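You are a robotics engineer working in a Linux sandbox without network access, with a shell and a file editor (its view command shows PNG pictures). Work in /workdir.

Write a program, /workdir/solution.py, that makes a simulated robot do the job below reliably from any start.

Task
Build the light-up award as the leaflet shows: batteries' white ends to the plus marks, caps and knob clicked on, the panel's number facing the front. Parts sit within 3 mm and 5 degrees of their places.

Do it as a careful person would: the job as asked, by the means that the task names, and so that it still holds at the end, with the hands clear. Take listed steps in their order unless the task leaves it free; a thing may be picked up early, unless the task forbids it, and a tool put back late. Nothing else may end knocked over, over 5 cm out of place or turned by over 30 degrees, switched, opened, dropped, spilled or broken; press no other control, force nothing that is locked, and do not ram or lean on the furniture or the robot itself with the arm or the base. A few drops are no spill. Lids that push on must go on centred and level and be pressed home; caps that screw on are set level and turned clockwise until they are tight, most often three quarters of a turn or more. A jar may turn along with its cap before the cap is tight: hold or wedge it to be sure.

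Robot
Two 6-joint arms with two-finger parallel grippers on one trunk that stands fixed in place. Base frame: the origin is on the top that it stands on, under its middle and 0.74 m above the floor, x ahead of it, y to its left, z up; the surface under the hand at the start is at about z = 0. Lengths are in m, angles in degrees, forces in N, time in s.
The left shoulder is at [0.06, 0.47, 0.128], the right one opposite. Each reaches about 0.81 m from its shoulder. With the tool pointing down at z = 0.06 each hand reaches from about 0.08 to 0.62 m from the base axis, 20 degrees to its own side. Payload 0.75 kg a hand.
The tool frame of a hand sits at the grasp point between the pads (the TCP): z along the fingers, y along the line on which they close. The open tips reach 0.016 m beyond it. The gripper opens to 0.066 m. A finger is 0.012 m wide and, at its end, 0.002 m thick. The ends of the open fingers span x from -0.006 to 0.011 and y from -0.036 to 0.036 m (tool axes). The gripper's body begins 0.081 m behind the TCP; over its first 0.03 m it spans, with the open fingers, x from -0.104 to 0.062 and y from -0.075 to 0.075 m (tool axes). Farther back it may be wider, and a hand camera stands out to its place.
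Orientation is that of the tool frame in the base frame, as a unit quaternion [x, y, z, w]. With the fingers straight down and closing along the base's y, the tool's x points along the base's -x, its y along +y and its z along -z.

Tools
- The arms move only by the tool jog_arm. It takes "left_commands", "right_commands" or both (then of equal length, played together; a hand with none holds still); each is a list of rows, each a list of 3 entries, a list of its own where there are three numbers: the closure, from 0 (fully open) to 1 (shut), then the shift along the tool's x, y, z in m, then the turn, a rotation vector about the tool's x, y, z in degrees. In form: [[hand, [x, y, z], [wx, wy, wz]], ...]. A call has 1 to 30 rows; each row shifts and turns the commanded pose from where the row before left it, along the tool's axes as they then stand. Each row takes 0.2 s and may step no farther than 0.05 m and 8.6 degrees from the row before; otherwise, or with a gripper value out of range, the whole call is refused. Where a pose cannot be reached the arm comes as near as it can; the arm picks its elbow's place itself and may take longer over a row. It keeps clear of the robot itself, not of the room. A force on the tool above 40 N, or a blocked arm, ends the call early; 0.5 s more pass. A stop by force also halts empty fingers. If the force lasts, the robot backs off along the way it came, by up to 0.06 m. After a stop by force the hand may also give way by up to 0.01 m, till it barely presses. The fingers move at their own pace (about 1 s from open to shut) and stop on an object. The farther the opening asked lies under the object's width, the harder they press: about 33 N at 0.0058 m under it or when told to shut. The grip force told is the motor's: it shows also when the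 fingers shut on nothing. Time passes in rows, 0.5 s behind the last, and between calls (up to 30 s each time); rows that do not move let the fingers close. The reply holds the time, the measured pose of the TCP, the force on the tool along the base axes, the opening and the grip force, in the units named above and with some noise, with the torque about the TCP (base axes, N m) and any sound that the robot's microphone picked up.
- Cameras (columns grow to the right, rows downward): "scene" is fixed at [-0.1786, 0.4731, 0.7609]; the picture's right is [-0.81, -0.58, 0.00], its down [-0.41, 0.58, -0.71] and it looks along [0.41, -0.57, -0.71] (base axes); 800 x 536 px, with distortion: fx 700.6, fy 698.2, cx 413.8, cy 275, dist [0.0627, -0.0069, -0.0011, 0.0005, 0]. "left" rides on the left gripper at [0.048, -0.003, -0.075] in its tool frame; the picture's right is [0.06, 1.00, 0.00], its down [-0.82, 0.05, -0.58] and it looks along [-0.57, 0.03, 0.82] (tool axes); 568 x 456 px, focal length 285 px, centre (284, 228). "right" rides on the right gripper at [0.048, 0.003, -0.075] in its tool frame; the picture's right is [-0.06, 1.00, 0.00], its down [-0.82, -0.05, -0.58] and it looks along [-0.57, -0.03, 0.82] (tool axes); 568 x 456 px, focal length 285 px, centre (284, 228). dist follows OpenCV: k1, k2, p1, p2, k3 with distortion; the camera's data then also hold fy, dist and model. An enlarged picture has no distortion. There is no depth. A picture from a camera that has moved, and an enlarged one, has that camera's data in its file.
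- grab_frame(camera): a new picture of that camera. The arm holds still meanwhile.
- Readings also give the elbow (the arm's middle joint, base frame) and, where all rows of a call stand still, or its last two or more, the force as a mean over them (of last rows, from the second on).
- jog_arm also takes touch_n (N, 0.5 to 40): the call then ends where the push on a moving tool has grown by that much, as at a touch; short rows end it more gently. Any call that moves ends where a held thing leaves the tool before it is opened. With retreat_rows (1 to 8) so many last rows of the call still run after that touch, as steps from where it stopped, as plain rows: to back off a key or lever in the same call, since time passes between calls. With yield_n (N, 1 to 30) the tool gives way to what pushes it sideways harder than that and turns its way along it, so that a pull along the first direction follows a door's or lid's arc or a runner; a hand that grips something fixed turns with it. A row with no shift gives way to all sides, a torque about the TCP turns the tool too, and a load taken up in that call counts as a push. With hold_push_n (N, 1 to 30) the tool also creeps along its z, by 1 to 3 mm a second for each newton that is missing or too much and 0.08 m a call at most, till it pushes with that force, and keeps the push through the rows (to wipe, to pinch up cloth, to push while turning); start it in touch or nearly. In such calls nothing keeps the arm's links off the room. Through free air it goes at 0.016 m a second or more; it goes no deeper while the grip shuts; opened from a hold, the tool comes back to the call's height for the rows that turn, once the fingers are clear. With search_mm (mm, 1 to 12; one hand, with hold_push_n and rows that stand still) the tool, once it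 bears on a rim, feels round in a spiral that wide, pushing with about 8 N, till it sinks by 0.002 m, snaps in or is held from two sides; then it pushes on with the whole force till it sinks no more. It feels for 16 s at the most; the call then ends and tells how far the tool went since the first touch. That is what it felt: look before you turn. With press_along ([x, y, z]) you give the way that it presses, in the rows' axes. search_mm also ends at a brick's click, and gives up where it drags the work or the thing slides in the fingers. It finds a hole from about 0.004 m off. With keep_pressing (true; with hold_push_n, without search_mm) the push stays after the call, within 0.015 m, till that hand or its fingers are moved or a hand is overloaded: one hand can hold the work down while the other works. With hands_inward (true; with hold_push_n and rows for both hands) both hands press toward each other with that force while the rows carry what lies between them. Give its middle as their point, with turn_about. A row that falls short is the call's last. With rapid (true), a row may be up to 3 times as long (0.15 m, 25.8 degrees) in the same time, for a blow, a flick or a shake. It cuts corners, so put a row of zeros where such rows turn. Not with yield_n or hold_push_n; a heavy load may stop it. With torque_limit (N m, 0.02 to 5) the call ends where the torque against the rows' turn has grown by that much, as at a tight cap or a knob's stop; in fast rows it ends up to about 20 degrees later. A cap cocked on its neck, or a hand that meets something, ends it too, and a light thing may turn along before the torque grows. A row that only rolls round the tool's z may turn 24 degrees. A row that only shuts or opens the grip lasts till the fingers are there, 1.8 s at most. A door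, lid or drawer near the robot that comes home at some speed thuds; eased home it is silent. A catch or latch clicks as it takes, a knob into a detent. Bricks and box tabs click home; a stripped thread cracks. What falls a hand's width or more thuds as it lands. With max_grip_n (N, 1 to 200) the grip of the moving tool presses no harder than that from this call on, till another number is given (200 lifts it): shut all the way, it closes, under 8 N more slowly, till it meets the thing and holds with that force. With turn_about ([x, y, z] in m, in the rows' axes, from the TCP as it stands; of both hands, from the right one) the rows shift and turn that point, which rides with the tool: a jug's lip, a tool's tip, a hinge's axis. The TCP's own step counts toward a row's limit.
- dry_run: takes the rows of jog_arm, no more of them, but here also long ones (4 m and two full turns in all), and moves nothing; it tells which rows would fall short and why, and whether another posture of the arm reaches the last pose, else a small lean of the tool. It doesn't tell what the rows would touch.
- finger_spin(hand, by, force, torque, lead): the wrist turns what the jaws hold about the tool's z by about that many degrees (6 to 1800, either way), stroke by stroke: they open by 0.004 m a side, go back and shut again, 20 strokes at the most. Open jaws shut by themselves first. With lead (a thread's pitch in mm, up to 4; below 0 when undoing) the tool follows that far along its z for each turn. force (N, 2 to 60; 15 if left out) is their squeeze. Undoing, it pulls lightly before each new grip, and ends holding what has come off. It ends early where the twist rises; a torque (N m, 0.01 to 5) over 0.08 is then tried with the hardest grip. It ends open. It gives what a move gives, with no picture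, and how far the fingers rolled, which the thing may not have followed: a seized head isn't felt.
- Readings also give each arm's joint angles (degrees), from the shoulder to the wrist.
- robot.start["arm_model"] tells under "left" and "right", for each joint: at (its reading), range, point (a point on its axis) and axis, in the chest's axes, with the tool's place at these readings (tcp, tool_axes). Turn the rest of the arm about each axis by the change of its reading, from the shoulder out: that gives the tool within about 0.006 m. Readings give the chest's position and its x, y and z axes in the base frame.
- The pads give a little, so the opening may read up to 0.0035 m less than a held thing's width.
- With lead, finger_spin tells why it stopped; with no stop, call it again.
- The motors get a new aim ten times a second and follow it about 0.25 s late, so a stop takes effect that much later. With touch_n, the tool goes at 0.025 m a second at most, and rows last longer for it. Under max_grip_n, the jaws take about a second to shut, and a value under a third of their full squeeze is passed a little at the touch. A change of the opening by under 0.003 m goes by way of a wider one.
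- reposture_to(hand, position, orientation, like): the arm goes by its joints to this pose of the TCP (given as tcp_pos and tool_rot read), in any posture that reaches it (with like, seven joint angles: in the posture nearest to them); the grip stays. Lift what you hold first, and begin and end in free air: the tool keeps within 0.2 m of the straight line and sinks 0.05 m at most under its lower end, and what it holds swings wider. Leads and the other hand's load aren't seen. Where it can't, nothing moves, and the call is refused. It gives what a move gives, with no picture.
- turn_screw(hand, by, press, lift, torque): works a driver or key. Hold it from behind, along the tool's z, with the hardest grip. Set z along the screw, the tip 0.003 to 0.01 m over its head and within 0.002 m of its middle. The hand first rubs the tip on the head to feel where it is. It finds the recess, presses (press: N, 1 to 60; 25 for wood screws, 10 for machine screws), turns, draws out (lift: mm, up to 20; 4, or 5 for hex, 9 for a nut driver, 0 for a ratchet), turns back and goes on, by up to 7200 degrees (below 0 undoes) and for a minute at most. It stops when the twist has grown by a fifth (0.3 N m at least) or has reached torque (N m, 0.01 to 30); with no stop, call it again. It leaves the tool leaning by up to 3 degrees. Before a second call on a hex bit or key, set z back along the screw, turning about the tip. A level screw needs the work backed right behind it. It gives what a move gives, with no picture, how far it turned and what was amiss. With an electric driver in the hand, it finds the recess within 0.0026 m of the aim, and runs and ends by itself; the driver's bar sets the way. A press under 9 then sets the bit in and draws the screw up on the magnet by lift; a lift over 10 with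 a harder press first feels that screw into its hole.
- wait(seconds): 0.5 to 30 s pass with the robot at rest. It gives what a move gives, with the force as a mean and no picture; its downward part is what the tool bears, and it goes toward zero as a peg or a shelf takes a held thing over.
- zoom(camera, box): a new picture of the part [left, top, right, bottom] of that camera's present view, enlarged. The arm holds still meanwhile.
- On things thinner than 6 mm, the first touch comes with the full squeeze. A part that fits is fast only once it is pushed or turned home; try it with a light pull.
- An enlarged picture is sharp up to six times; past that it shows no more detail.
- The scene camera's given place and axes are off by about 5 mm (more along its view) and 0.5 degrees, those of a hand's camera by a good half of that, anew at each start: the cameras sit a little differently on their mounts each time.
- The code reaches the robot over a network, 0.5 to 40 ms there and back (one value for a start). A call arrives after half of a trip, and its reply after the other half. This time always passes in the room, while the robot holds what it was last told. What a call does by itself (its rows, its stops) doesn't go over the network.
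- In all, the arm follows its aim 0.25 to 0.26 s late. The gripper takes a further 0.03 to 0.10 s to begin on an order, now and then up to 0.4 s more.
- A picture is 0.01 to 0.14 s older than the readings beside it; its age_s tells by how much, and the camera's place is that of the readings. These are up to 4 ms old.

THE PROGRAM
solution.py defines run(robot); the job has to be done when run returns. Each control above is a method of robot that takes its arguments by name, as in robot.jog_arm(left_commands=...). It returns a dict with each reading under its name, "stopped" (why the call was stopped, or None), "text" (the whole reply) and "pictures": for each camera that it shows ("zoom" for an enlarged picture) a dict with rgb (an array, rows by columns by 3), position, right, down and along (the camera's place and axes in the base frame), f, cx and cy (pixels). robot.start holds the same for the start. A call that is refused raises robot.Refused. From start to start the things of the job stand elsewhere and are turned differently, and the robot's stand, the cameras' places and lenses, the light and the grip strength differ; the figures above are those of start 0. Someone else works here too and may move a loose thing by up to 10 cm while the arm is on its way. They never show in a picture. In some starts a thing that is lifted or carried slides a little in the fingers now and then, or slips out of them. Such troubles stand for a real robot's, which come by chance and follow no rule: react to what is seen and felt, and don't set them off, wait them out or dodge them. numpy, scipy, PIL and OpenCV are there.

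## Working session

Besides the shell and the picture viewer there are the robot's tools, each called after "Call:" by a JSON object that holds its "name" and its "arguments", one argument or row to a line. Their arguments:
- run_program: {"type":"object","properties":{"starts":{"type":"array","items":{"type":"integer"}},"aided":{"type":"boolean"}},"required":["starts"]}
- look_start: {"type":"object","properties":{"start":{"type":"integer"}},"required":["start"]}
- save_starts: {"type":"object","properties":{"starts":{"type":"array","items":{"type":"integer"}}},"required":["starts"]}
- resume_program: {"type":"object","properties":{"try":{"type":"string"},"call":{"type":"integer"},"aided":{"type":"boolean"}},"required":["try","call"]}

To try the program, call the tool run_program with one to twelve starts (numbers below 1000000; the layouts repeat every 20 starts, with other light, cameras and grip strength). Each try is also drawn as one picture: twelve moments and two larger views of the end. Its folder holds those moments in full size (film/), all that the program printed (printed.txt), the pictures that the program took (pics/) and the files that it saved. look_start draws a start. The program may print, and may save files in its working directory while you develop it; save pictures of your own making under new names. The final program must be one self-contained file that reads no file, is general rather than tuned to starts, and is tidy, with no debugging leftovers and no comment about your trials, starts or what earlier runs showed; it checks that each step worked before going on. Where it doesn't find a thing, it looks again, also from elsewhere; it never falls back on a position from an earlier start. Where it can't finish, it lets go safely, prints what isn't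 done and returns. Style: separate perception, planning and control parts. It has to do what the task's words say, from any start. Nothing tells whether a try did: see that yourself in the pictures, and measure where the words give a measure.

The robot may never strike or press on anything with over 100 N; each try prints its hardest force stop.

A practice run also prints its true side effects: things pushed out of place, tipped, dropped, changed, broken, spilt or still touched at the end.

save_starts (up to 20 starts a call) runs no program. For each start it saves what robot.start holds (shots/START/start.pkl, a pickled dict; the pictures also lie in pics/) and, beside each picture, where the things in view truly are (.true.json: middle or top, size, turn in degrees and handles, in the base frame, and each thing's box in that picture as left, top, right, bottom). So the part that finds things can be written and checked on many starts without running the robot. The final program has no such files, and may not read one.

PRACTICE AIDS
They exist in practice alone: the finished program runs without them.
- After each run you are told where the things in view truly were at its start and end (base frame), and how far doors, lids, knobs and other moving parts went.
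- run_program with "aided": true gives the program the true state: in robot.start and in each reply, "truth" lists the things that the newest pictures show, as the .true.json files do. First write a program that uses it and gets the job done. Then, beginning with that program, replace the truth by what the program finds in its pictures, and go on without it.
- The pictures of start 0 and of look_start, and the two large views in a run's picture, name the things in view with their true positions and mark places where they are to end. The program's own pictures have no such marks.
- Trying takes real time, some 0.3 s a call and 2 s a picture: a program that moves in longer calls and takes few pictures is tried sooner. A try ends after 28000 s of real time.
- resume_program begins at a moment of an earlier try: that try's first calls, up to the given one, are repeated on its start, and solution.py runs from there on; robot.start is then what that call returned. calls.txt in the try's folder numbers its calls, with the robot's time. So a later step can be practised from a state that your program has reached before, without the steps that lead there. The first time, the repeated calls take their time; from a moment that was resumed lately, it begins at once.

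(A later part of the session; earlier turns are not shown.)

```bash
cd /workdir/dev && for r in 428 433 420 422; do echo == $r; sed -n '/DROP cover/,/INSTALL cap/p' ../runs/055_start$r/log.txt | grep "DROP\|FOUND\|PICK\|SETBACK\|REVIEW\|UP \|fit#.*cover\|CHECK" | cut -c1-125 | head -24; done; python - <<'E'
import cv2,numpy as np,glob
ims=[]
for r in (411,429,433,428):
    im=cv2.imread('/workdir/runs/055_start%d/film.png'%r)[600:1000,20:620];ims.append(im)
cv2.imwrite('/tmp/m.png',np.vstack([np.hstack(ims[:2]),np.hstack(ims[2:])]))
E
ls /tmp/m.png
```

```text
== 428
[370] DROP cover 0.8405521326234693 [0.4144, -0.0706, 0.1035]
[370] SETBACK the right arm stopped: injected drop at 0.84
[383] REVIEW
[423] SETBACK the cover is not to be seen
[433] REVIEW
[472] SETBACK the cover is not to be seen
[483] REVIEW
[523] FOUND cover [423.6  -56.7   23.75] up 1.00
[523] PICK cover left STOP tilt 28 cost 4.8 [423.6  -56.7   23.75]
[529]   fit#64 cover sup 0.58 n 411 d [ 1.8  1.3 -3.4 -0.1  1.5  0. ] sd [0.35 0.24 0.49]
[529]   UP 1.00
[533] SETBACK the fingers did not get it
[545] REVIEW
[585] SETBACK the cover is not to be seen
[595] REVIEW
[635] SETBACK the cover is not to be seen
[647] REVIEW
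[687] FOUND cover [423.88 -56.18  23.46] up 1.00
[687] PICK cover left STOP tilt 29 cost 4.6 [423.88 -56.18  23.46]
[693]   fit#65 cover sup 0.57 n 411 d [ 1.5  1.  -3.6 -0.2  1.7  0.9] sd [0.35 0.23 0.48]
[693]   UP 1.00
[697] SETBACK the fingers did not get it
[710] REVIEW
[749] FOUND cover [424.83 -62.54  23.17] up 1.00
== 433
[215] DROP cover 0.6530397437946481 [0.3693, -0.0252, 0.1075]
[215] SETBACK the right arm stopped: injected drop at 0.65
[228] FOUND cover [370.22  -7.39  21.02] up 0.99
[228] PICK cover left STOP tilt 15 cost 2.6 [370.22  -7.39  21.02]
[233]   fit#38 cover sup 0.71 n 347 d [ 1.5  0.2  7.5 -0.8  0.3 -0. ] sd [0.42 0.13 0.63]
[233]   UP 0.99
[238] SETBACK the fingers did not get it
[252] REVIEW
[291] SETBACK the cover is not to be seen
[301] REVIEW
[341] SETBACK the cover is not to be seen
[351] REVIEW
[391] FOUND cover [365.13  -6.33  24.18] up 1.00
[391] PICK cover left STOP tilt 11 cost 2.4 [365.13  -6.33  24.18]
[397]   fit#39 cover sup 0.64 n 352 d [ 1.4 -2.   1.8 -1.2  2.6 -0.9] sd [0.18 0.72 0.77]
[397]   UP 1.00
[401] SETBACK the fingers did not get it
[414] REVIEW
[454] SETBACK the cover is not to be seen
[465] FOUND cover [368.97  -0.47  22.3 ] up 0.98
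[465] PICK cover left STOP tilt 16 cost 5.5 [368.97  -0.47  22.3 ]
[471]   fit#40 cover sup 0.77 n 344 d [ 2.8 -2.2  9.1  1.5  2.2 -0. ] sd [0.38 0.17 0.54]
[471]   UP 0.98
[471] SETBACK it does not lie quite as it was seen
== 420
[239] DROP cover 0.503866293556225 [0.3251, -0.2071, 0.1142]
[239] SETBACK the right arm stopped: injected drop at 0.50
[251] FOUND cover [ 324.3  -189.58   22.71] up 1.00
[251] PICK cover right final tilt 5 cost 0.1 [ 324.3  -189.58   22.71]
[258]   fit#44 cover sup 0.97 n 346 d [-0.4  0.4 -0.6  0.  -0.2  0. ] sd [0.03 0.28 0.13]
[258]   UP 1.00
[265]   fit#45 cover sup 0.61 n 174 d [-2.8  2.  -5.5 -1.2  1.3  0.3] sd [0.24 1.11 0.91]
[266]   fit#46 cover sup 0.66 n 220 d [  1.3  -5.7 -11.6  -6.4 -17.7   1.2] sd [0.15 0.56 0.52]
[267] SETBACK the right arm stopped: stopped in row 1 (right hand): the held thing left the tool; the commanded pose is now t
[280] FOUND cover [ 322.14 -194.97   22.18] up 1.00
[280] PICK cover right final tilt 5 cost 1.6 [ 322.14 -194.97   22.18]
[286]   fit#52 cover sup 0.97 n 350 d [-0.2  0.1 -0.2 -0.3 -0.1 -0.1] sd [0.03 0.1  0.11]
[286]   UP 1.00
[293]   fit#53 cover sup 0.91 n 293 d [-0.1  0.5 -0.   0.4 -0.2 -0.1] sd [0.04 0.41 0.12]
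[294] SETBACK the right arm stopped: stopped in row 8 (right hand): the held thing left the tool; the commanded pose is now t
[306] FOUND cover [ 317.28 -200.61   21.56] up 1.00
[306] PICK cover right final tilt 4 cost 3.1 [ 317.28 -200.61   21.56]
[312]   fit#59 cover sup 0.98 n 351 d [-0.   0.4 -0.1  0.2 -0.1 -0.1] sd [0.03 0.1  0.11]
[312]   UP 1.00
[319]   fit#60 cover sup 0.91 n 293 d [ 0.1  0.5  0.   0.5 -0.2  0.1] sd [0.04 0.42 0.12]
[320] SETBACK the right arm stopped: stopped in row 13 (right hand): the held thing left the tool; the commanded pose is now 
[334] FOUND cover [ 318.27 -173.71   21.46] up 0.99
[334] PICK cover right final tilt 7 cost 4.6 [ 318.27 -173.71   21.46]
[340]   fit#66 cover sup 0.97 n 345 d [ 0.5 -0.5 -0.2 -0.3 -0.2  0.1] sd [0.04 0.27 0.14]
== 422
[237] DROP cover 0.9045510224165221 [0.3677, -0.2306, 0.0983]
[237] SETBACK the right arm stopped: injected drop at 0.90
[251] FOUND cover [ 352.28 -269.07   22.06] up 1.00
[251] PICK cover right final tilt 0 cost 0.1 [ 352.28 -269.07   22.06]
[258]   fit#41 cover sup 0.95 n 336 d [-0.6 -0.1  0.   0.2  0.   0.1] sd [0.04 0.27 0.14]
[258]   UP 1.00
[265]   fit#42 cover sup 0.91 n 291 d [ 0.1  0.2 -0.   0.  -0.1  0.1] sd [0.04 0.39 0.11]
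[267]   fit#43 cover sup 0.89 n 287 d [ 0.   0.3 -0.1 -0.   0.1 -0. ] sd [0.04 0.42 0.11]
[277]   fit#44 cover sup 0.90 n 291 d [-0.  -0.1  0.  -0.  -0.2 -0. ] sd [0.04 0.42 0.11]
[294]   fit#45 cover sup 0.96 n 339 d [ 0.8  0.3 -0.8  0.2  0.   0. ] sd [0.05 0.36 0.17]
[294]   fit#46 cover sup 0.95 n 337 d [  0.7   0.2 -16.7   0.2   0.    0. ] sd [0.05 0.36 0.16]
[294] CHECK cover [ 0.81  0.31 -0.78  0.2   0.04  0.01]
/tmp/m.png
```

```bash
cd /workdir; md5sum solution.py runs/054_start400/solution.py; wc -l dev/*.py | tail -30; cat dev/mk.sh
```

```text
7e2e1fbe5c3af557236fe13695ff8a0f  solution.py
7e2e1fbe5c3af557236fe13695ff8a0f  runs/054_start400/solution.py
    37 dev/t43.py
     9 dev/t44.py
     7 dev/t45.py
    26 dev/t5.py
     6 dev/t50.py
    17 dev/t51.py
    17 dev/t52.py
    21 dev/t6.py
    11 dev/t60.py
    24 dev/t61.py
    14 dev/t62.py
    16 dev/t7.py
    28 dev/t70.py
    24 dev/t71.py
    34 dev/t80.py
    27 dev/t81.py
    15 dev/t82.py
    26 dev/t83.py
     4 dev/t84.py
    18 dev/t85.py
    10 dev/t86.py
    21 dev/t90.py
    20 dev/t91.py
    21 dev/t92.py
    15 dev/t93.py
     9 dev/tb.py
     1 dev/x_cfg.py
    26 dev/x_drop.py
    19 dev/x_near.py
  9595 total
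#!/bin/bash
# ./mk.sh [final] | ./mk.sh [snap=path] [extra.py ...]
cd /workdir/dev
cat s[0-9][0-9]_*.py > final.py
if [ "$1" = final ]; then cp final.py ../solution.py; else
  cat final.py dbg.py > ../solution.py
  for a in "$@"; do
    case $a in snap=*) echo "_SNAP='$(base64 -w0 /workdir/runs/${a#snap=})'" >> ../solution.py;; *) cat $a >> ../solution.py;; esac
  done
fi
cd .. && python -c "import solution" && wc -l dev/final.py; rm -rf __pycache__ log.txt
```

```bash
cd /workdir/dev; cat s12_kinds.py; cat s22_find.py
```

```text
def at(x=0, y=0, z=0, rotation=None):
    return pose(np.array([x, y, z]) * MM, rotation)


def fallen(place):
    return place[2, 2] < 0.7


class Kind:
    """A kind of thing: its drawing, its look from above as (paint, outline) patches, the yaws at which that look is
    sought, the poses in which the thing rests on the ground under it, and the ways in which it may lie wrongly."""

    def __init__(self, name, shape, patches, yaws, rests, falls=()):
        self.name, self.shape, self.patches, self.rests, self.falls = name, shape, patches, rests, falls
        self.lies = rests[:1] + [fall.rest for fall in falls]
        self.yaws = np.array(yaws) * DEG
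        corners = shape.corners()
        self.middle, self.size = (corners.min(axis=0) + corners.max(axis=0)) / 2, np.ptp(corners, axis=0)
        self.radius = np.linalg.norm(corners - self.middle, axis=1).max()


class Part(Kind):
    """A kind of part of the kit.

    twins: the turns that leave the part as it is; seats: where it belongs, in the base's frame; lead_in: how far above
    its seat it first meets it; play: how far off it still goes in there, along x and y (mm) and about x, y and z
    (degrees); push: the force that sends it home; clicks: whether it is heard to snap in."""

    def __init__(self, *look, grips, twins, seats, lead_in, play, push, clicks=False, falls=()):
        super().__init__(*look, falls)
        self.grips = sorted(grips, key=lambda grip: grip.cost)
        self.twins, self.seats, self.lead_in = twins, seats, lead_in * MM
        self.play, self.push, self.clicks = play, push, clicks
        self.skin = self.shape.skin(8 * MM)
        self.foot, self.top = (np.r_[self.middle[:2], end(self.skin[:, 2])] for end in (min, max))


# The tool's pose in the part's frame as the jaws close, and once the part lies flat against them; the part's width
# there; the openings for taking it and for letting it go; and how much the grip is to be avoided.
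Grip = collections.namedtuple('Grip', 'closing holding width taking leaving cost')


def pinches(width, depth, along=0, centre=(0, 0), yaw=90, gap=14, cost=0.0, leans=(0,)):
    """Grips from above with the fingertips at a depth and some way toward the camera. They are tilted about the line on
    which the jaws close; leaning them sideways as well makes for a shallower grip."""
    grips = []
    for side, lean, tilt in itertools.product((0, 180), leans, (0, -10, 10, -20, 20, -28, 28, -35, 35, -42, 42)):
        height = depth + 5 * abs(math.sin(tilt * DEG)) + 0.42 * (width + gap) * abs(math.sin(lean * DEG))
        tips = at(*centre, height, rot_z((yaw + side) * DEG) @ DOWN)
        tools = [tips @ at(along, rotation=rot_x(angle * DEG) @ rot_y(tilt * DEG)) @ pose(-FINGERTIPS)
                 for angle in (lean, 0)]
        grips.append(Grip(*tools, width * MM, (width + gap) * MM, (width + 0.6 * gap) * MM,
                          cost + (tilt / 20) ** 2 + abs(lean) / 2.5))
    return grips


class Fall:
    """A wrong way to lie: the part's pose on the ground, the rolls about y (degrees, best first) that take it past its
    tipping point toward upright, and the grips for that, which are given in the ground's frame."""

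    def __init__(self, rest, rolls, grips):
        self.rest, self.tipped = rest, [at(rotation=rot_y(-roll * DEG)) @ rest for roll in rolls]
        grips = [grip._replace(closing=inverse(rest) @ grip.closing, holding=inverse(rest) @ grip.holding)
                 for grip in grips]
        slants = [angle_between((self.tipped[-1] @ grip.holding)[:3, 2], -Z_AXIS) / DEG for grip in grips]
        self.grips = sorted((grip._replace(cost=grip.cost + (slant / 40) ** 4) for grip, slant in zip(grips, slants)),
                            key=lambda grip: grip.cost)


def bar_fall(rest, width, height):
    """The bar is taken by its upper edge, and rolled as far as the gripper's body allows, best beyond the board."""
    grips = pinches(width, height - 10, 10, gap=10, leans=(-22, 22))
    for along in (10, 30, -25, 48):
        grips += pinches(width, height - 6, along, gap=10, cost=(along / 40) ** 2)
    return Fall(rest, (62, 56), grips)


def round_falls(radius, height):
    """A round part on its side or on its top is turned about the line on which the jaws close."""
    return [Fall(at(-height / 2, 0, radius, rot_y(90 * DEG)), [62], pinches(2 * radius, radius - 6, yaw=0, gap=10)),
            Fall(at(0, 0, height, rot_y(180 * DEG)), [80], pinches(2 * radius, height / 2 - 4, yaw=0, gap=10))]


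AS_IT_IS, HALF_TURN = at(), at(rotation=rot_z(math.pi))
ANY_YAW = [at(rotation=rot_z(yaw * DEG)) for yaw in range(0, 360, 15)]
BAR_ON_ITS_SIDE, BAR_UPSIDE_DOWN = at(-8, 0, 7, rot_y(90 * DEG)), at(0, 0, 16, rot_y(180 * DEG))

BASE_KIND = Kind('base', BASE, [('walnut', rectangle(-51, 51, -95, 95))], range(0, 180, 5), [AS_IT_IS, HALF_TURN])
LEAFLET = Kind('leaflet', draw_leaflet(), [('paper', rectangle(4, 14, -210, 210))], range(-30, 31, 2), [AS_IT_IS])
STAND = Kind('stand', draw_stand(), [], [0], [AS_IT_IS])
ROD = Kind('LED bar', draw_rod(), [('white', rectangle(-7, 7, -60, 60))], range(0, 180, 6), [AS_IT_IS])
BAR = Part('LED bar', draw_bar(), [], [0], [AS_IT_IS],
           grips=pinches(14, 4, 12) + pinches(14, 4, 32, cost=0.5) + pinches(14, 4, -25, cost=2)
           + pinches(14, 4, 48, cost=2) + pinches(14, 3, 12, leans=(-12, 12, -22, 22)),
           twins=[AS_IT_IS, HALF_TURN], seats=[at(18, 0, FLOOR)], lead_in=6.5, play=(1, 1, 3, 5, 1), push=10,
           falls=[bar_fall(BAR_ON_ITS_SIDE, 16, 14), bar_fall(BAR_UPSIDE_DOWN, 14, 16)])
BATTERY = Part('battery', draw_battery(), [('teal', rectangle(-7, 7, -9, 25)), ('white', rectangle(-7, 7, -24, -9))],
               range(0, 360, 12), [at(z=7.25)],
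               grips=pinches(14.5, -4.5) + pinches(50.5, -4.5, yaw=0, cost=1) + pinches(14.5, -4.5, 15, cost=1)
               + pinches(14.5, -4.5, -15, cost=1) + pinches(14.5, -5, leans=(-12, 12))
               + pinches(14.5, -5, 15, cost=1, leans=(-12, 12)) + pinches(14.5, -5, -15, cost=1, leans=(-12, 12)),
               twins=[AS_IT_IS], seats=[at(-18, 27.5, 17.25), at(-18, -27.5, 17.25)], lead_in=10.5,
               play=(1, 1.1, 5, 6, 3), push=14, clicks=True)
COVER = Part('cover', draw_cover(), [('pine', rectangle(-51, 51, -95, 95))], range(0, 180, 5),
             [at(z=6), at(z=6) @ HALF_TURN],
             grips=pinches(24, 10.5, centre=(18, 0)), twins=[AS_IT_IS], seats=[at(z=RIM)], lead_in=16,
             play=(1, 1, 3, 4, 0.7), push=12)
CAP = Part('cap', draw_cap(), [('brass', circle(0, 0, 9.5))], [0], [AS_IT_IS],
           grips=pinches(19, 3.5), twins=ANY_YAW, seats=[at(*post, 36) for post in POSTS], lead_in=8,
           play=(0.7, 0.7, 5, 5, 15), push=18, clicks=True, falls=round_falls(9.5, 14))
KNOB = Part('knob', draw_knob(), [('dark', circle(0, 0, 11.4))], [0], [AS_IT_IS],
            grips=pinches(22.8, 5), twins=ANY_YAW, seats=[at(*SHAFT, 37)], lead_in=8,
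            play=(0.7, 0.7, 5, 5, 15), push=18, clicks=True, falls=round_falls(11.4, 16.2))
PANEL = Part('panel', draw_panel(), [], [0], [AS_IT_IS],
             grips=pinches(6, 85, gap=30), twins=[AS_IT_IS], seats=[at(18, 0, 22)], lead_in=28,
             play=(0.55, 0.85, 4, 4, 0.7), push=7)
ORDER = (BAR, BATTERY, COVER, CAP, KNOB, PANEL)


class Thing:
    """Something on the table: its place, whether that is sure, and its seat in the base's frame once it is built in."""

    def __init__(self, kind):
        self.kind, self.place, self.sure, self.seat = kind, None, False, None

    def covers(self, point):
        """Whether a point lies within the thing's outline, as seen from above."""
        level = np.r_[point[:2], apply(self.place, self.kind.middle)[2]]
        return (np.abs(apply(inverse(self.place), level) - self.kind.middle) < self.kind.size / 2 + 2 * MM).all()


class Bench:
    """All that is known of the table."""

    def __init__(self):
        self.base, self.leaflet = Thing(BASE_KIND), Thing(LEAFLET)
        self.parts = [Thing(kind) for kind in ORDER for _ in kind.seats]
        self.casts = {}

    def of_kind(self, kind):
        return [thing for thing in self.parts if thing.kind is kind]

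    def open_seats(self):
        """The kind and the number of each seat that is still empty, in the leaflet's order."""
        filled = [thing.seat[:3, 3] for thing in self.parts if thing.seat is not None]
        return [(kind, index) for kind in ORDER for index, seat in enumerate(kind.seats)
                if not any(np.allclose(seat[:3, 3], position, atol=1 * MM) for position in filled)]

    @property
    def covered(self):
        return self.of_kind(COVER)[0].seat is not None

    def hidden_by(self, thing):
        """Whether a thing is the cover and lies over the base, if only in part."""
        return thing.kind is COVER and any(map(self.base.covers, apply(thing.place, COVER.skin)))

    def placed(self, but=()):
        """The shapes of all known things, each with its pose."""
        return [(thing.kind.shape, thing.place) for thing in [self.base, self.leaflet] + self.parts
                if thing.place is not None and thing not in but]

    def solids(self, but=()):
        board = [] if self.base.place is None else [(BOARD_SHAPE, self.base.place)]
        return [(TABLE, AS_IT_IS), (TRUNK, AS_IT_IS)] + board + self.placed(but)

    def screens(self):
        """What is left out of the pictures when things are sought."""
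        return [(TRUNK, AS_IT_IS)] + ([] if self.leaflet.place is None else [(LEAFLET.shape, self.leaflet.place)])

    def ground(self, flat):
        """The height of the table, the board or the base at each point."""
        if self.base.place is None:
            return np.full(flat.shape[:-1], BOARD_TOP)
        x, y = np.moveaxis((flat - self.base.place[:2, 3]) @ self.base.place[:2, :2], -1, 0) / MM
        on_board = (x > BOARD[0] - BRINK) & (x < BOARD[1] + BRINK) & (y > BOARD[2] - BRINK) & (y < BOARD[3] + BRINK)
        on_base = (np.abs(x) < 51) & (np.abs(y) < 95)
        return BOARD_TOP * on_board + (RIM + 8 if self.covered else 2 * FLOOR) * MM * on_base

    def grounded(self, kind, place):
        """A roughly measured pose, set level on the ground; the cover may lean on a rail and is left as it is."""
        if kind is COVER:
            return place
        rest = max(kind.lies, key=lambda rest: rest[2, :3] @ place[2, :3])
        flat = (place @ inverse(rest))[:2, 3]
        ground = self.ground(flat) if kind is not LEAFLET else 0.0
        return pose([*flat, ground], rot_z(heading(place[:3, 1]) - math.pi / 2)) @ rest


# ======================================================================================================================
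# Perception: finding things by their paints, and confirming them by their edges
# ======================================================================================================================

CELL = 2 * MM
TABLE_AREA = (np.array([0.02, -0.72]), np.array([0.78, 0.72]))


def log_colours(tones):
    """Redness, yellowness and lightness, on scales on which the exposure and the colour cast only add a constant."""
    logs = np.log(tones - 15)
    return np.stack([logs[..., 0] - logs[..., 1], logs[..., 1] - logs[..., 2], logs.mean(axis=-1)], axis=-1)


def colour_cast(views):
    """The redness and yellowness that a camera gives to grey things."""
    colours = np.vstack([log_colours(view.tones[::6, ::6][view.valid[::6, ::6]]) for view in views])
    colours = colours[(colours[:, 2] > math.log(80)) & (colours[:, 2] < math.log(200)), :2]
    cast = np.percentile(colours, 15, axis=0)
    for width in (0.1, 0.06, 0.04):
        cast = np.median(colours[np.linalg.norm(colours - cast, axis=1) < width], axis=0)
    return cast


def paint_share(paint, colours):
    """How much each colour, taken against the board's grey, looks like a paint."""
    red, yellow, light = np.moveaxis(colours, -1, 0)
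    grey = 1 - ramp(np.hypot(red, yellow), 0.07, 0.15)
    return {'teal': lambda: ramp(-red, 0.06, 0.2),
            'brass': lambda: ramp(yellow, 0.38, 0.52),
            'pine': lambda: ramp(yellow, 0.2, 0.26) * (1 - ramp(yellow, 0.45, 0.55)),
            'walnut': lambda: ramp(red - yellow, 0.0, 0.07) * ramp(red, 0.1, 0.18),
            'white': lambda: grey * ramp(light, 0.12, 0.36),
            'paper': lambda: (1 - ramp(np.hypot(red, yellow), 0.1, 0.18)) * ramp(light, 0.1, 0.3),
            'dark': lambda: grey * ramp(-light, 0.12, 0.5)}[paint]()


def stencil(outline, yaw, half):
    """Weights whose sum over a chart is high where an outline is filled and its surroundings are not."""
    inside = np.zeros((2 * half + 1,) * 2, np.uint8)
    corners = outline @ rot_z(yaw)[:2, :2].T * MM / CELL + half
    cv2.fillConvexPoly(inside, (corners[:, ::-1] * 16).round().astype(np.int32), 1, shift=4)
    apart = cv2.distanceTransform(1 - inside, cv2.DIST_L2, 3)
    around = (apart > 2) & (apart < 6)
    return (inside / inside.sum() - 1.2 * around / around.sum()).astype(np.float32)


def upright_trust(place, shift, tilt):
    """Like looseness, but with the doubts given along the room's axes."""
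    axes = np.kron(np.eye(2), place[:3, :3])
    return axes.T @ looseness(shift, tilt) @ axes


def match_lying(view, kind, guesses, reach, doubts, blockers):
    """Finds a thing on the ground near some guesses; a round part that fits badly is tried in every way to lie."""
    def match(poses):
        return match_shape([view], kind.shape, poses, reach, upright_trust(poses[0], *doubts), blockers)

    fit = match(guesses)
    if kind in (CAP, KNOB) and fit.support < 0.85:
        spot = pose([*apply(guesses[0], kind.middle)[:2], apply(guesses[0], kind.skin)[:, 2].min()])
        other = max((match([spot @ yaw @ rest for yaw in ANY_YAW]) for rest in kind.lies), key=lambda fit: fit.support)
        if other.support > fit.support + 0.08:
            return other
    return fit


def board_lightness(view, cast):
    """How light the board would look in a view."""
    pixels = np.argwhere(view.valid[::8, ::8])[:, ::-1] * 8
    flat = view.on_level(pixels, BOARD_TOP)[:, :2]
    on_table = ((flat > TABLE_AREA[0]) & (flat < TABLE_AREA[1])).all(axis=1)
    colours = log_colours(view.tones[pixels[:, 1], pixels[:, 0]])[on_table if on_table.any() else slice(None)]
    return np.percentile(colours[:, 2] - 0.15 * ramp(colours[:, 1] - cast[1], 0.05, 0.15), 45)


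class Chart:
    """Some views of the table, laid together as a map of colours in which things are sought."""

    HEIGHT = 11 * MM
    LEAST_PAINT, LEAST_SUPPORT = 0.12, 0.55

    def __init__(self, bench, views, area=TABLE_AREA, least_merit=0.0):
        self.views, self.screens, self.least_merit = views, bench.screens(), least_merit
        low, high = np.maximum(area[0], TABLE_AREA[0]), np.minimum(area[1], TABLE_AREA[1])
        flat = np.moveaxis(np.mgrid[low[0]:high[0]:CELL, low[1]:high[1]:CELL], 0, -1)
        self.ground = np.dstack([flat, bench.ground(flat)])
        self.layers, self.weights = [], np.full(flat.shape[:2], 1e-3)
        points = self.ground + Z_AXIS * self.HEIGHT
        for view in views:
            view = view.coarser(points.mean(axis=(0, 1)), CELL / 2).without(self.screens)
            pixels, cast = view.project(points), bench.casts[view.source]
            shown = view.shows(pixels)
            if shown.any():
                colours = log_colours(view.sample(pixels)[shown]) - np.r_[cast, board_lightness(view, cast)]
                weight = unit(points[shown] - view.eye)[:, 2] ** 4
                self.layers.append((shown, weight, colours.astype(np.float32)))
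                self.weights[shown] += weight

    def paint(self, name):
        total = np.zeros_like(self.weights)
        for shown, weight, colours in self.layers:
            total[shown] += weight * paint_share(name, colours)
        return (total / self.weights).astype(np.float32)

    def spots(self, kind):
        """The places where the paints look most like the kind: (score, frame on the ground), best first."""
        paints = [self.paint(name) for name, _ in kind.patches]
        extent = max(np.linalg.norm(outline, axis=1).max() for _, outline in kind.patches) * MM
        best, yaws = np.full(self.weights.shape, -1, np.float32), np.zeros(self.weights.shape)
        for yaw in kind.yaws:
            scores = [np.maximum(cv2.filter2D(paint, -1, stencil(outline, yaw, int(extent / CELL) + 7),
                                              borderType=cv2.BORDER_CONSTANT), 0)
                      for paint, (_, outline) in zip(paints, kind.patches)]
            score = scores[0] * (0.5 + 0.5 * scores[-1] if len(scores) > 1 else 1)
            yaws[score > best] = yaw
            best = np.maximum(best, score)
        while best.max() > self.LEAST_PAINT:
            index = np.unravel_index(best.argmax(), best.shape)
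            yield float(best[index]), pose(self.ground[index], rot_z(yaws[index]))
            apart = np.linalg.norm(self.ground[..., :2] - self.ground[index][:2], axis=2)
            best[apart < max(0.6 * extent, 0.014)] = -1

    def best_views(self, kind, place, count):
        """The views that show most of a placed thing, and show it largest."""
        points = apply(place, kind.shape.edges[::5, :3])

        def merit(view):
            shown = view.shows(view.project(points)) & ~view.hidden(points, self.screens)
            ray = place[:3, 3] - view.eye
            return shown.mean() ** 3 * view.focal * -unit(ray)[2] / np.linalg.norm(ray)

        merits = np.array([merit(view) for view in self.views])
        return [self.views[index] for index in np.argsort(-merits)[:count] if merits[index] > 0]

    def confirm(self, kind, spot):
        """The best fit of the kind's edges near a spot, or None if they are not there."""
        yaws = (0, -4 * DEG, 4 * DEG) if len(kind.yaws) > 1 else (0,)
        guesses = [spot @ pose(rotation=rot_z(yaw)) @ rest for rest in kind.rests for yaw in yaws]
        doubts = [0.02, 0.02, 0.004], np.array([2, 2, 10]) * DEG
        fits = [match_lying(view, kind, guesses, 0.008 + 0.1 * kind.radius, doubts, self.screens)
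                for view in self.best_views(kind, guesses[0], 2)]
        best = max(fits, key=lambda fit: fit.support * fit.sought, default=None)
        return best if best and best.support >= self.LEAST_SUPPORT else None

    def find(self, kind, taken=()):
        """The fit of the likeliest thing of a kind that is none of some things already found, or None."""
        def free(place):
            return not any(thing.covers(apply(place, kind.middle)) for thing in taken)

        best, best_merit = None, self.least_merit
        for score, spot in itertools.islice((option for option in self.spots(kind) if free(option[1])), 5):
            if score <= best_merit:
                break
            fit = self.confirm(kind, spot)
            if fit and free(fit.place) and score * fit.support ** 2 > best_merit:
                best, best_merit = fit, score * fit.support ** 2
        return best


def measure(views, shape, guess, reach, trust, blockers=(), turns=((0, 0, 0),)):
    """Finds a shape within a reach of a guessed pose, trying it turned about its middle (degrees, the room's axes)."""
    middle = apply(guess, shape.corners().mean(axis=0))
    guesses = [pose(middle, turn(np.array(degrees) * DEG)) @ pose(-middle) @ guess for degrees in turns]
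    return match_shape(views, shape, guesses, reach, trust, blockers)


def led_glow(view, place):
    """How strongly the row of yellow LEDs shows on a bar at a pose; not a number where that face is out of sight."""
    along = np.arange(-4 * LED_PITCH, 4 * LED_PITCH)
    points = apply(place, np.array([[(x, y, LED_LEVEL) for y in along] for x in (-1.5, 0, 1.5)]) * MM)
    pixels = view.project(points)
    shown = view.shows(pixels)
    if shown.mean() < 0.6 or unit(view.eye - points.mean(axis=(0, 1))) @ place[:3, 2] < 0.35:
        return math.nan
    yellow = log_colours(view.sample(pixels))[..., 1]
    return abs((shown * (yellow - yellow[shown].mean()) * np.exp(2j * math.pi * along / LED_PITCH)).sum()) / shown.sum()


def wrong_way_round(view, place):
    """Whether a battery shows its teal end where its white one should be."""
    spots = np.array([[(x, end * y, 5) for x in (-3, 0, 3) for y in range(12, 22)] for end in (-1, 1)]) * MM
    white_end, teal_end = log_colours(view.sample(view.project(apply(place, spots))))[..., 0].mean(axis=1)
    return white_end < teal_end - 0.05


def legibility(view, place):
    """How well a view shows the number of a panel at a pose, reading the right way round, from 0 to 1."""
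    x, z = np.meshgrid(np.arange(-42, 42, 0.5), np.arange(35, 82, 0.5))
    pixels = view.project(apply(place, np.dstack([x, z, np.full_like(x, 3.1)]) @ UPRIGHT_FACE.T * MM))
    if view.shows(pixels).mean() < 0.95:
        return 0.0
    face, digits = view.sample(pixels).mean(axis=2), engraved(x, z)[18:-26, 8:-8].astype(np.float32)
    slopes = [cv2.Sobel(cv2.GaussianBlur(image, (0, 0), 1.5), -1, 1, 0) for image in (face, digits)]
    return np.abs(cv2.matchTemplate(*slopes, cv2.TM_CCOEFF_NORMED)).max()


def upright(kind, place):
    """The pose of a thing, with a battery's arbitrary roll taken out."""
    if kind is not BATTERY:
        return place
    return place @ pose(rotation=rot_y(math.atan2(place[2, 0], place[2, 2])))
```

```bash
cd /workdir/dev; cat s60_job.py
```

```text
# ======================================================================================================================
# The job
# ======================================================================================================================

TROUBLES = (Setback, ValueError, cv2.error)     # the last two: pictures that show too little to compute with
TRIES = 12              # handlings and setbacks for one seat
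REPEAT_COST = 1.5       # the surcharge on a hand for each try that it has had at a part, after the first
DITHERS = ((0, 0), (0.7, 0), (-0.7, 0), (0, 0), (0, 0.6), (0, -0.6))    # mm along and across the jaws, by approach


def squared_up(hold, grip):
    """A part's pose in the tool's frame once the jaws have centred it and turned it flat against them."""
    across = grip.holding[:3, 1]
    rotation = turn_onto(hold[:3, :3] @ across, Y_AXIS) @ hold[:3, :3]
    pinched = apply(grip.holding, FINGERTIPS)
    return pose(apply(hold, pinched) * [1, 0, 1] - rotation @ pinched, rotation)


class Builder:
    """Takes the leaflet's steps in their order, and repeats one that did not work."""

    def __init__(self, robot):
        self.bench = Bench()
        self.crew = Crew(robot, self.bench)
        self.scout = Scout(self.crew)
        self.uses = collections.Counter()       # of each arm, since the last part was built in

    def build(self):
        if not any(self.attempt('finding the kit', self.scout.survey) for _ in range(3)):
            raise Setback('the kit was not found')
        tries = collections.Counter()
        while self.bench.open_seats():
            kind, index = step = self.bench.open_seats()[0]
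            tries[step] += 1
            if tries[step] > TRIES:
                raise Setback(f'fitting the {kind.name} did not work')
            self.attempt(f'fitting the {kind.name}', self.advance, kind, kind.seats[index])

    def attempt(self, title, step, *arguments):
        try:
            self.free_hands()
            step(*arguments)
        except TROUBLES as trouble:
            print(f'While {title}, {trouble}.')
            return False
        return True

    def choose(self, kind, seat):
        """The loose part that is easiest to bring to a seat, and the first handling on its way."""
        loose = [thing for thing in self.bench.of_kind(kind) if thing.seat is None]
        for thing in loose:
            if not thing.sure:
                self.scout.search(thing)
        arms = {arm: REPEAT_COST * max(self.uses[arm] - 1, 0) for arm in self.crew.arms}
        ways = [(thing, plan_way(arms, self.bench, thing, self.bench.base.place @ seat)) for thing in loose]
        thing, handling = min(ways, key=lambda way: way[1].cost if way[1] else math.inf)
        if handling is None:
            self.scout.review()
            raise Setback('no hand can get at it')
        self.uses[handling.arm] += 1
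        return thing, handling

    def advance(self, kind, seat):
        """Brings a loose part one handling nearer to a seat."""
        thing, handling = self.choose(kind, seat)
        hand = self.crew.hands[self.crew.arms.index(handling.arm)]
        self.crew.park(hand.partner)
        gauge = (Onlooker if kind is PANEL else Gauge)(self.crew, hand, kind,
                                                       inverse(self.bench.base.place) @ handling.goal)
        hidden = self.bench.hidden_by(thing)
        if kind is COVER and handling.final and not hidden:
            self.look_inside(hand, gauge, handling.goal @ handling.grip.holding)
        hand.grip, thing.place = handling.grip, handling.start
        self.sight_before_taking(hand, thing, gauge)
        if handling.final and (hidden or sits_in(kind, handling.goal, thing.place)):
            self.verify(hand, thing, gauge, hand.snaps)
        elif handling.final:
            self.pick(hand, thing)
            self.insert(hand, thing, gauge)
        else:
            self.pick(hand, thing)
            self.set_down(hand, handling.goal @ inverse(hand.hold))

    def look_inside(self, hand, gauge, tool):
        """Sights the base from above the pose at which the cover will hide it, and checks what is built into it."""
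        self.crew.go(hand, raised(tool, COVER.lead_in + SIGHTING_HEIGHT))
        hand.open_to(FULL_OPENING)
        view = gauge.sight_base()
        for thing in self.bench.parts:
            if thing.seat is not None and view.share_shown(apply(gauge.base @ thing.seat, thing.kind.skin)) > 0.6:
                if gauge.find_part(view, thing.kind, thing.seat) is None:
                    thing.seat, thing.sure = None, False
                    raise Setback(f'the {thing.kind.name} under it is not in its seat')

    # ---- taking a part, and putting it down

    def sight_before_taking(self, hand, thing, gauge):
        """Hovers over a part and measures where it is; a panel that was left in the slot is seen by the other hand."""
        hand.open_to(hand.grip.taking)
        self.crew.go(hand, raised(thing.place @ hand.grip.closing, HOVER))
        if thing.kind is PANEL and self.bench.base.covers(thing.place[:3, 3]):
            self.note_at_seat(thing, gauge.sight_part())
        else:
            self.sight_loose(hand, thing)

    def sight_loose(self, hand, thing):
        kind, last = STAND if thing.kind is PANEL else thing.kind, thing.place
        view = hand.look_at(apply(last, kind.shape.corners()), 16 * MM)
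        guesses = [pose(last[:3, 3], rot_z(yaw * DEG) @ last[:3, :3])
                   for yaw in ((0,) if kind in (CAP, KNOB) else (0, -5, 5))]
        height = 0.4 if fallen(last) else 3     # a fallen part's edges tell its height less well than the ground does
        doubts = np.array([10, 10, height]) * MM, np.array([1.5, 1.5, 6]) * DEG
        fit = match_lying(view, kind, guesses, 13 * MM, doubts, self.bench.placed(but=[thing]))
        if fit.support < 0.55:
            thing.sure = False
            raise Setback('it is no longer where it was seen')
        thing.place = upright(kind, fit.place)
        if kind is BATTERY and wrong_way_round(view, thing.place):
            thing.place = thing.place @ HALF_TURN
            raise Setback('it lies the other way round')
        shift = difference(last, thing.place, kind.middle)
        if np.linalg.norm(shift[:3]) > 8 * MM or np.linalg.norm(shift[3:]) > 9 * DEG:
            raise Setback('it does not lie quite as it was seen')

    def pick(self, hand, thing):
        grip = hand.grip
        goal = thing.place @ grip.closing
        hand.slide(raised(goal, 0.02))
        hand.aim(goal, FINGERTIPS, tolerance((1.8, 1.8, 4), 2.5), 3 * MM)
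        if hand.sink_to(goal, FINGERTIPS, 1 * MM) < 4 * MM:
            hand.shut()
        if abs(hand.width + 1.5 * MM - grip.width) > 3.5 * MM:
            hand.open_to(grip.taking)
            hand.rise(HOVER)
            thing.sure = False
            raise Setback('the fingers did not get it')
        hand.held, hand.taken_at = thing, hand.tool
        hand.hold = squared_up(inverse(hand.tool) @ thing.place, grip)
        hand.rise(HOVER if thing.kind is PANEL else SIGHTING_HEIGHT)
        if thing.kind is not PANEL and not fallen(thing.place):
            weigh_up(hand)

    def set_down(self, hand, goal):
        """Lowers the held part, with the tool at a goal, until it touches; the fingers leave it lengthwise."""
        thing = hand.held
        rim = raised(goal, STAND_DEPTH * MM * (thing.kind is PANEL))
        self.crew.go(hand, raised(rim, SIGHTING_HEIGHT))
        hand.aim(rim, FINGERTIPS, tolerance(4, 1.5), 6 * MM)
        if thing.kind is PANEL:
            hand.feel_in(rim, apply(hand.hold, PANEL.foot), tolerance((1, 2, 50), 4, thing.place))
        hand.bear_down(hand.TOUCH, goal[2, 3] - 15 * MM)
        if thing.kind is not PANEL:
            place = upright(thing.kind, hand.tool @ hand.hold)
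            thing.place = self.bench.grounded(thing.kind, place)
            thing.sure = thing.kind is not BAR and angle_between(place[:3, 2], Z_AXIS) < 8 * DEG
        if rolled(goal):
            self.draw_over(hand)
        hand.open_to(hand.grip.leaving)
        hand.slide(hand.tool @ pose([0, 0, -HOVER]))

    def draw_over(self, hand):
        """A part that was rolled onto an edge could fall back. So the jaws barely open, and the upper finger, going
        back level, draws it over."""
        hand.open_to(hand.width + 3.1 * MM)
        hand.drift(-(12 * unit(hand.tool[:3, 2] * [1, 1, 0]) + Z_AXIS) * MM)

    def free_hands(self):
        """Puts back what a hand still holds after a setback, and notes where anything fell that it lost."""
        for hand in self.crew.hands:
            if hand.held and hand.still_holds():
                self.set_down(hand, hand.taken_at)
            elif hand.held:
                self.write_off(hand.held, hand.tool @ hand.hold)
                hand.open_to(hand.grip.taking)

    def write_off(self, thing, near):
        """Notes that a part has to be sought, under a pose; the panel can be taken only from its stand."""
        thing.sure = False
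        if thing.kind is not PANEL:
            thing.place = pose([*near[:2, 3], self.bench.ground(near[:2, 3])], near[:3, :3])

    # ---- building a part in

    def insert(self, hand, thing, gauge):
        kind, snaps = thing.kind, hand.snaps
        self.crew.go(hand, gauge.lookout())
        for dither in DITHERS:
            try:
                if self.approach(hand, gauge, rot_z(heading(hand.tool[:3, 0]))[:, :2] @ dither * MM):
                    break
            except Setback as setback:
                print(f'While bringing in the {kind.name}, {setback}.')
                if not hand.still_holds():
                    break
            hand.rise(SIGHTING_HEIGHT - hand.height_over(gauge.entry(), gauge.foot()))
            if np.linalg.norm(tolerance(10, 12) @ difference(AS_IT_IS, hand.hold @ hand.grip.holding, FINGERTIPS)) > 1:
                raise Setback('it has slid too far in the fingers')
        else:
            raise Setback('it does not go in')
        if kind is PANEL and hand.still_holds():
            thing.place = self.bench.base.place @ gauge.seat
            self.leave_upright(hand, gauge)
        else:
            self.write_off(thing, hand.tool @ hand.hold)
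        hand.open_to(hand.grip.leaving)
        hand.rise(HOVER)
        self.verify(hand, thing, gauge, snaps)

    def approach(self, hand, gauge, aside):
        """One try at bringing the held part down into its seat and pushing it home."""
        kind = gauge.kind
        for _ in range(3):
            gauge.sight_from_above()
            if np.linalg.norm(tolerance(8, 4) @ difference(hand.tool, gauge.lookout())) < 1:
                break
            hand.slide(gauge.lookout())
        hand.aim(gauge.entry(), gauge.foot(), tolerance((1.5, 1.5, 4), (1, 1, kind.play[4] + 0.3)), 10 * MM)
        hand.sink_to(gauge.entry(), gauge.foot(), 7 * MM)
        gauge.sight_from_near()
        entry, foot = shifted(gauge.entry(), aside), gauge.foot()
        if not hand.feel_in(entry, foot, tolerance((*kind.play[:2], 100), kind.play[2:], gauge.base)):
            return False
        snapped = hand.push_down(kind.push, entry[2, 3] - kind.lead_in - 8 * MM)
        return snapped or hand.height_over(entry, foot) + kind.lead_in < 2.5 * MM

    def leave_upright(self, hand, gauge):
        """The slot has play enough for the panel to stay leaning; between barely open fingers it rights itself."""
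        for _ in range(5):
            hand.open_to(hand.grip.width + 2.5 * MM)
            hand.open_to(hand.grip.leaving)
            place = gauge.sight_part()
            lean = 0.0 if place is None else difference(gauge.seat, place, PANEL.middle)[0]
            if abs(lean) < 1.5 * MM:
                break
            goal = shifted(hand.tool, -0.6 * lean * gauge.base[:3, 0])
            hand.home_in(goal, FINGERTIPS, tolerance((0.6, 3, 10), 5, gauge.base), joints=hand.FINE_JOINTS)

    def verify(self, hand, thing, gauge, snaps):
        """Looks whether a part that was let go sits in its seat, and presses one home that has not snapped in."""
        kind = thing.kind
        place = gauge.sight_part()
        over_seat = place is not None and np.linalg.norm(place[:2, 3] - gauge.aimed[:2, 3]) < 4.5 * MM
        if kind.clicks and over_seat and (hand.snaps == snaps or not sits_in(kind, gauge.aimed, place)):
            self.press(hand, gauge)
            place = gauge.sight_part()
        self.note_at_seat(thing, place)
        if not sits_in(kind, gauge.aimed, place):
            raise Setback('it is not down in its seat')
        thing.place, thing.seat = self.bench.base.place @ gauge.seat, gauge.seat
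        self.uses.clear()

    def note_at_seat(self, thing, place):
        if place is None:
            raise Setback('it is not to be seen in its seat')
        thing.place, thing.sure = self.bench.base.place @ place, True

    def press(self, hand, gauge):
        """Presses on the top of a part with the shut fingers."""
        goal = pose(apply(gauge.base @ gauge.aimed, gauge.kind.top), hand.tool[:3, :3]) @ pose(-FINGERTIPS)
        hand.shut()
        hand.aim(goal, FINGERTIPS, tolerance((1.5, 1.5, 4), 10), 12 * MM)
        hand.push_down(gauge.kind.push + 6, goal[2, 3] - 6 * MM)
        hand.rise(HOVER)
        hand.open_to(hand.grip.taking)

    # ---- the end

    def stand_clear(self):
        """Lets go of anything still held, at worst on what lies under it, and takes both hands out of the way."""
        with contextlib.suppress(*TROUBLES):
            self.free_hands()
        for hand in sorted(self.crew.hands, key=lambda hand: hand.tool[2, 3]):
            with contextlib.suppress(*TROUBLES):
                if hand.held:
                    hand.push_down(hand.TOUCH, 0.0)
                    hand.open_to(hand.grip.taking)
                self.crew.park(hand)

    def undone(self):
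        return [thing.kind.name for thing in self.bench.parts if thing.seat is None]


def run(robot):
    builder = Builder(robot)
    try:
        builder.build()
    except (Setback, robot.Refused) as trouble:
        print(f'Giving up: {trouble}.')
    builder.stand_clear()
    print(f"Not built in: {', '.join(builder.undone())}." if builder.undone() else 'The award is built.')
```

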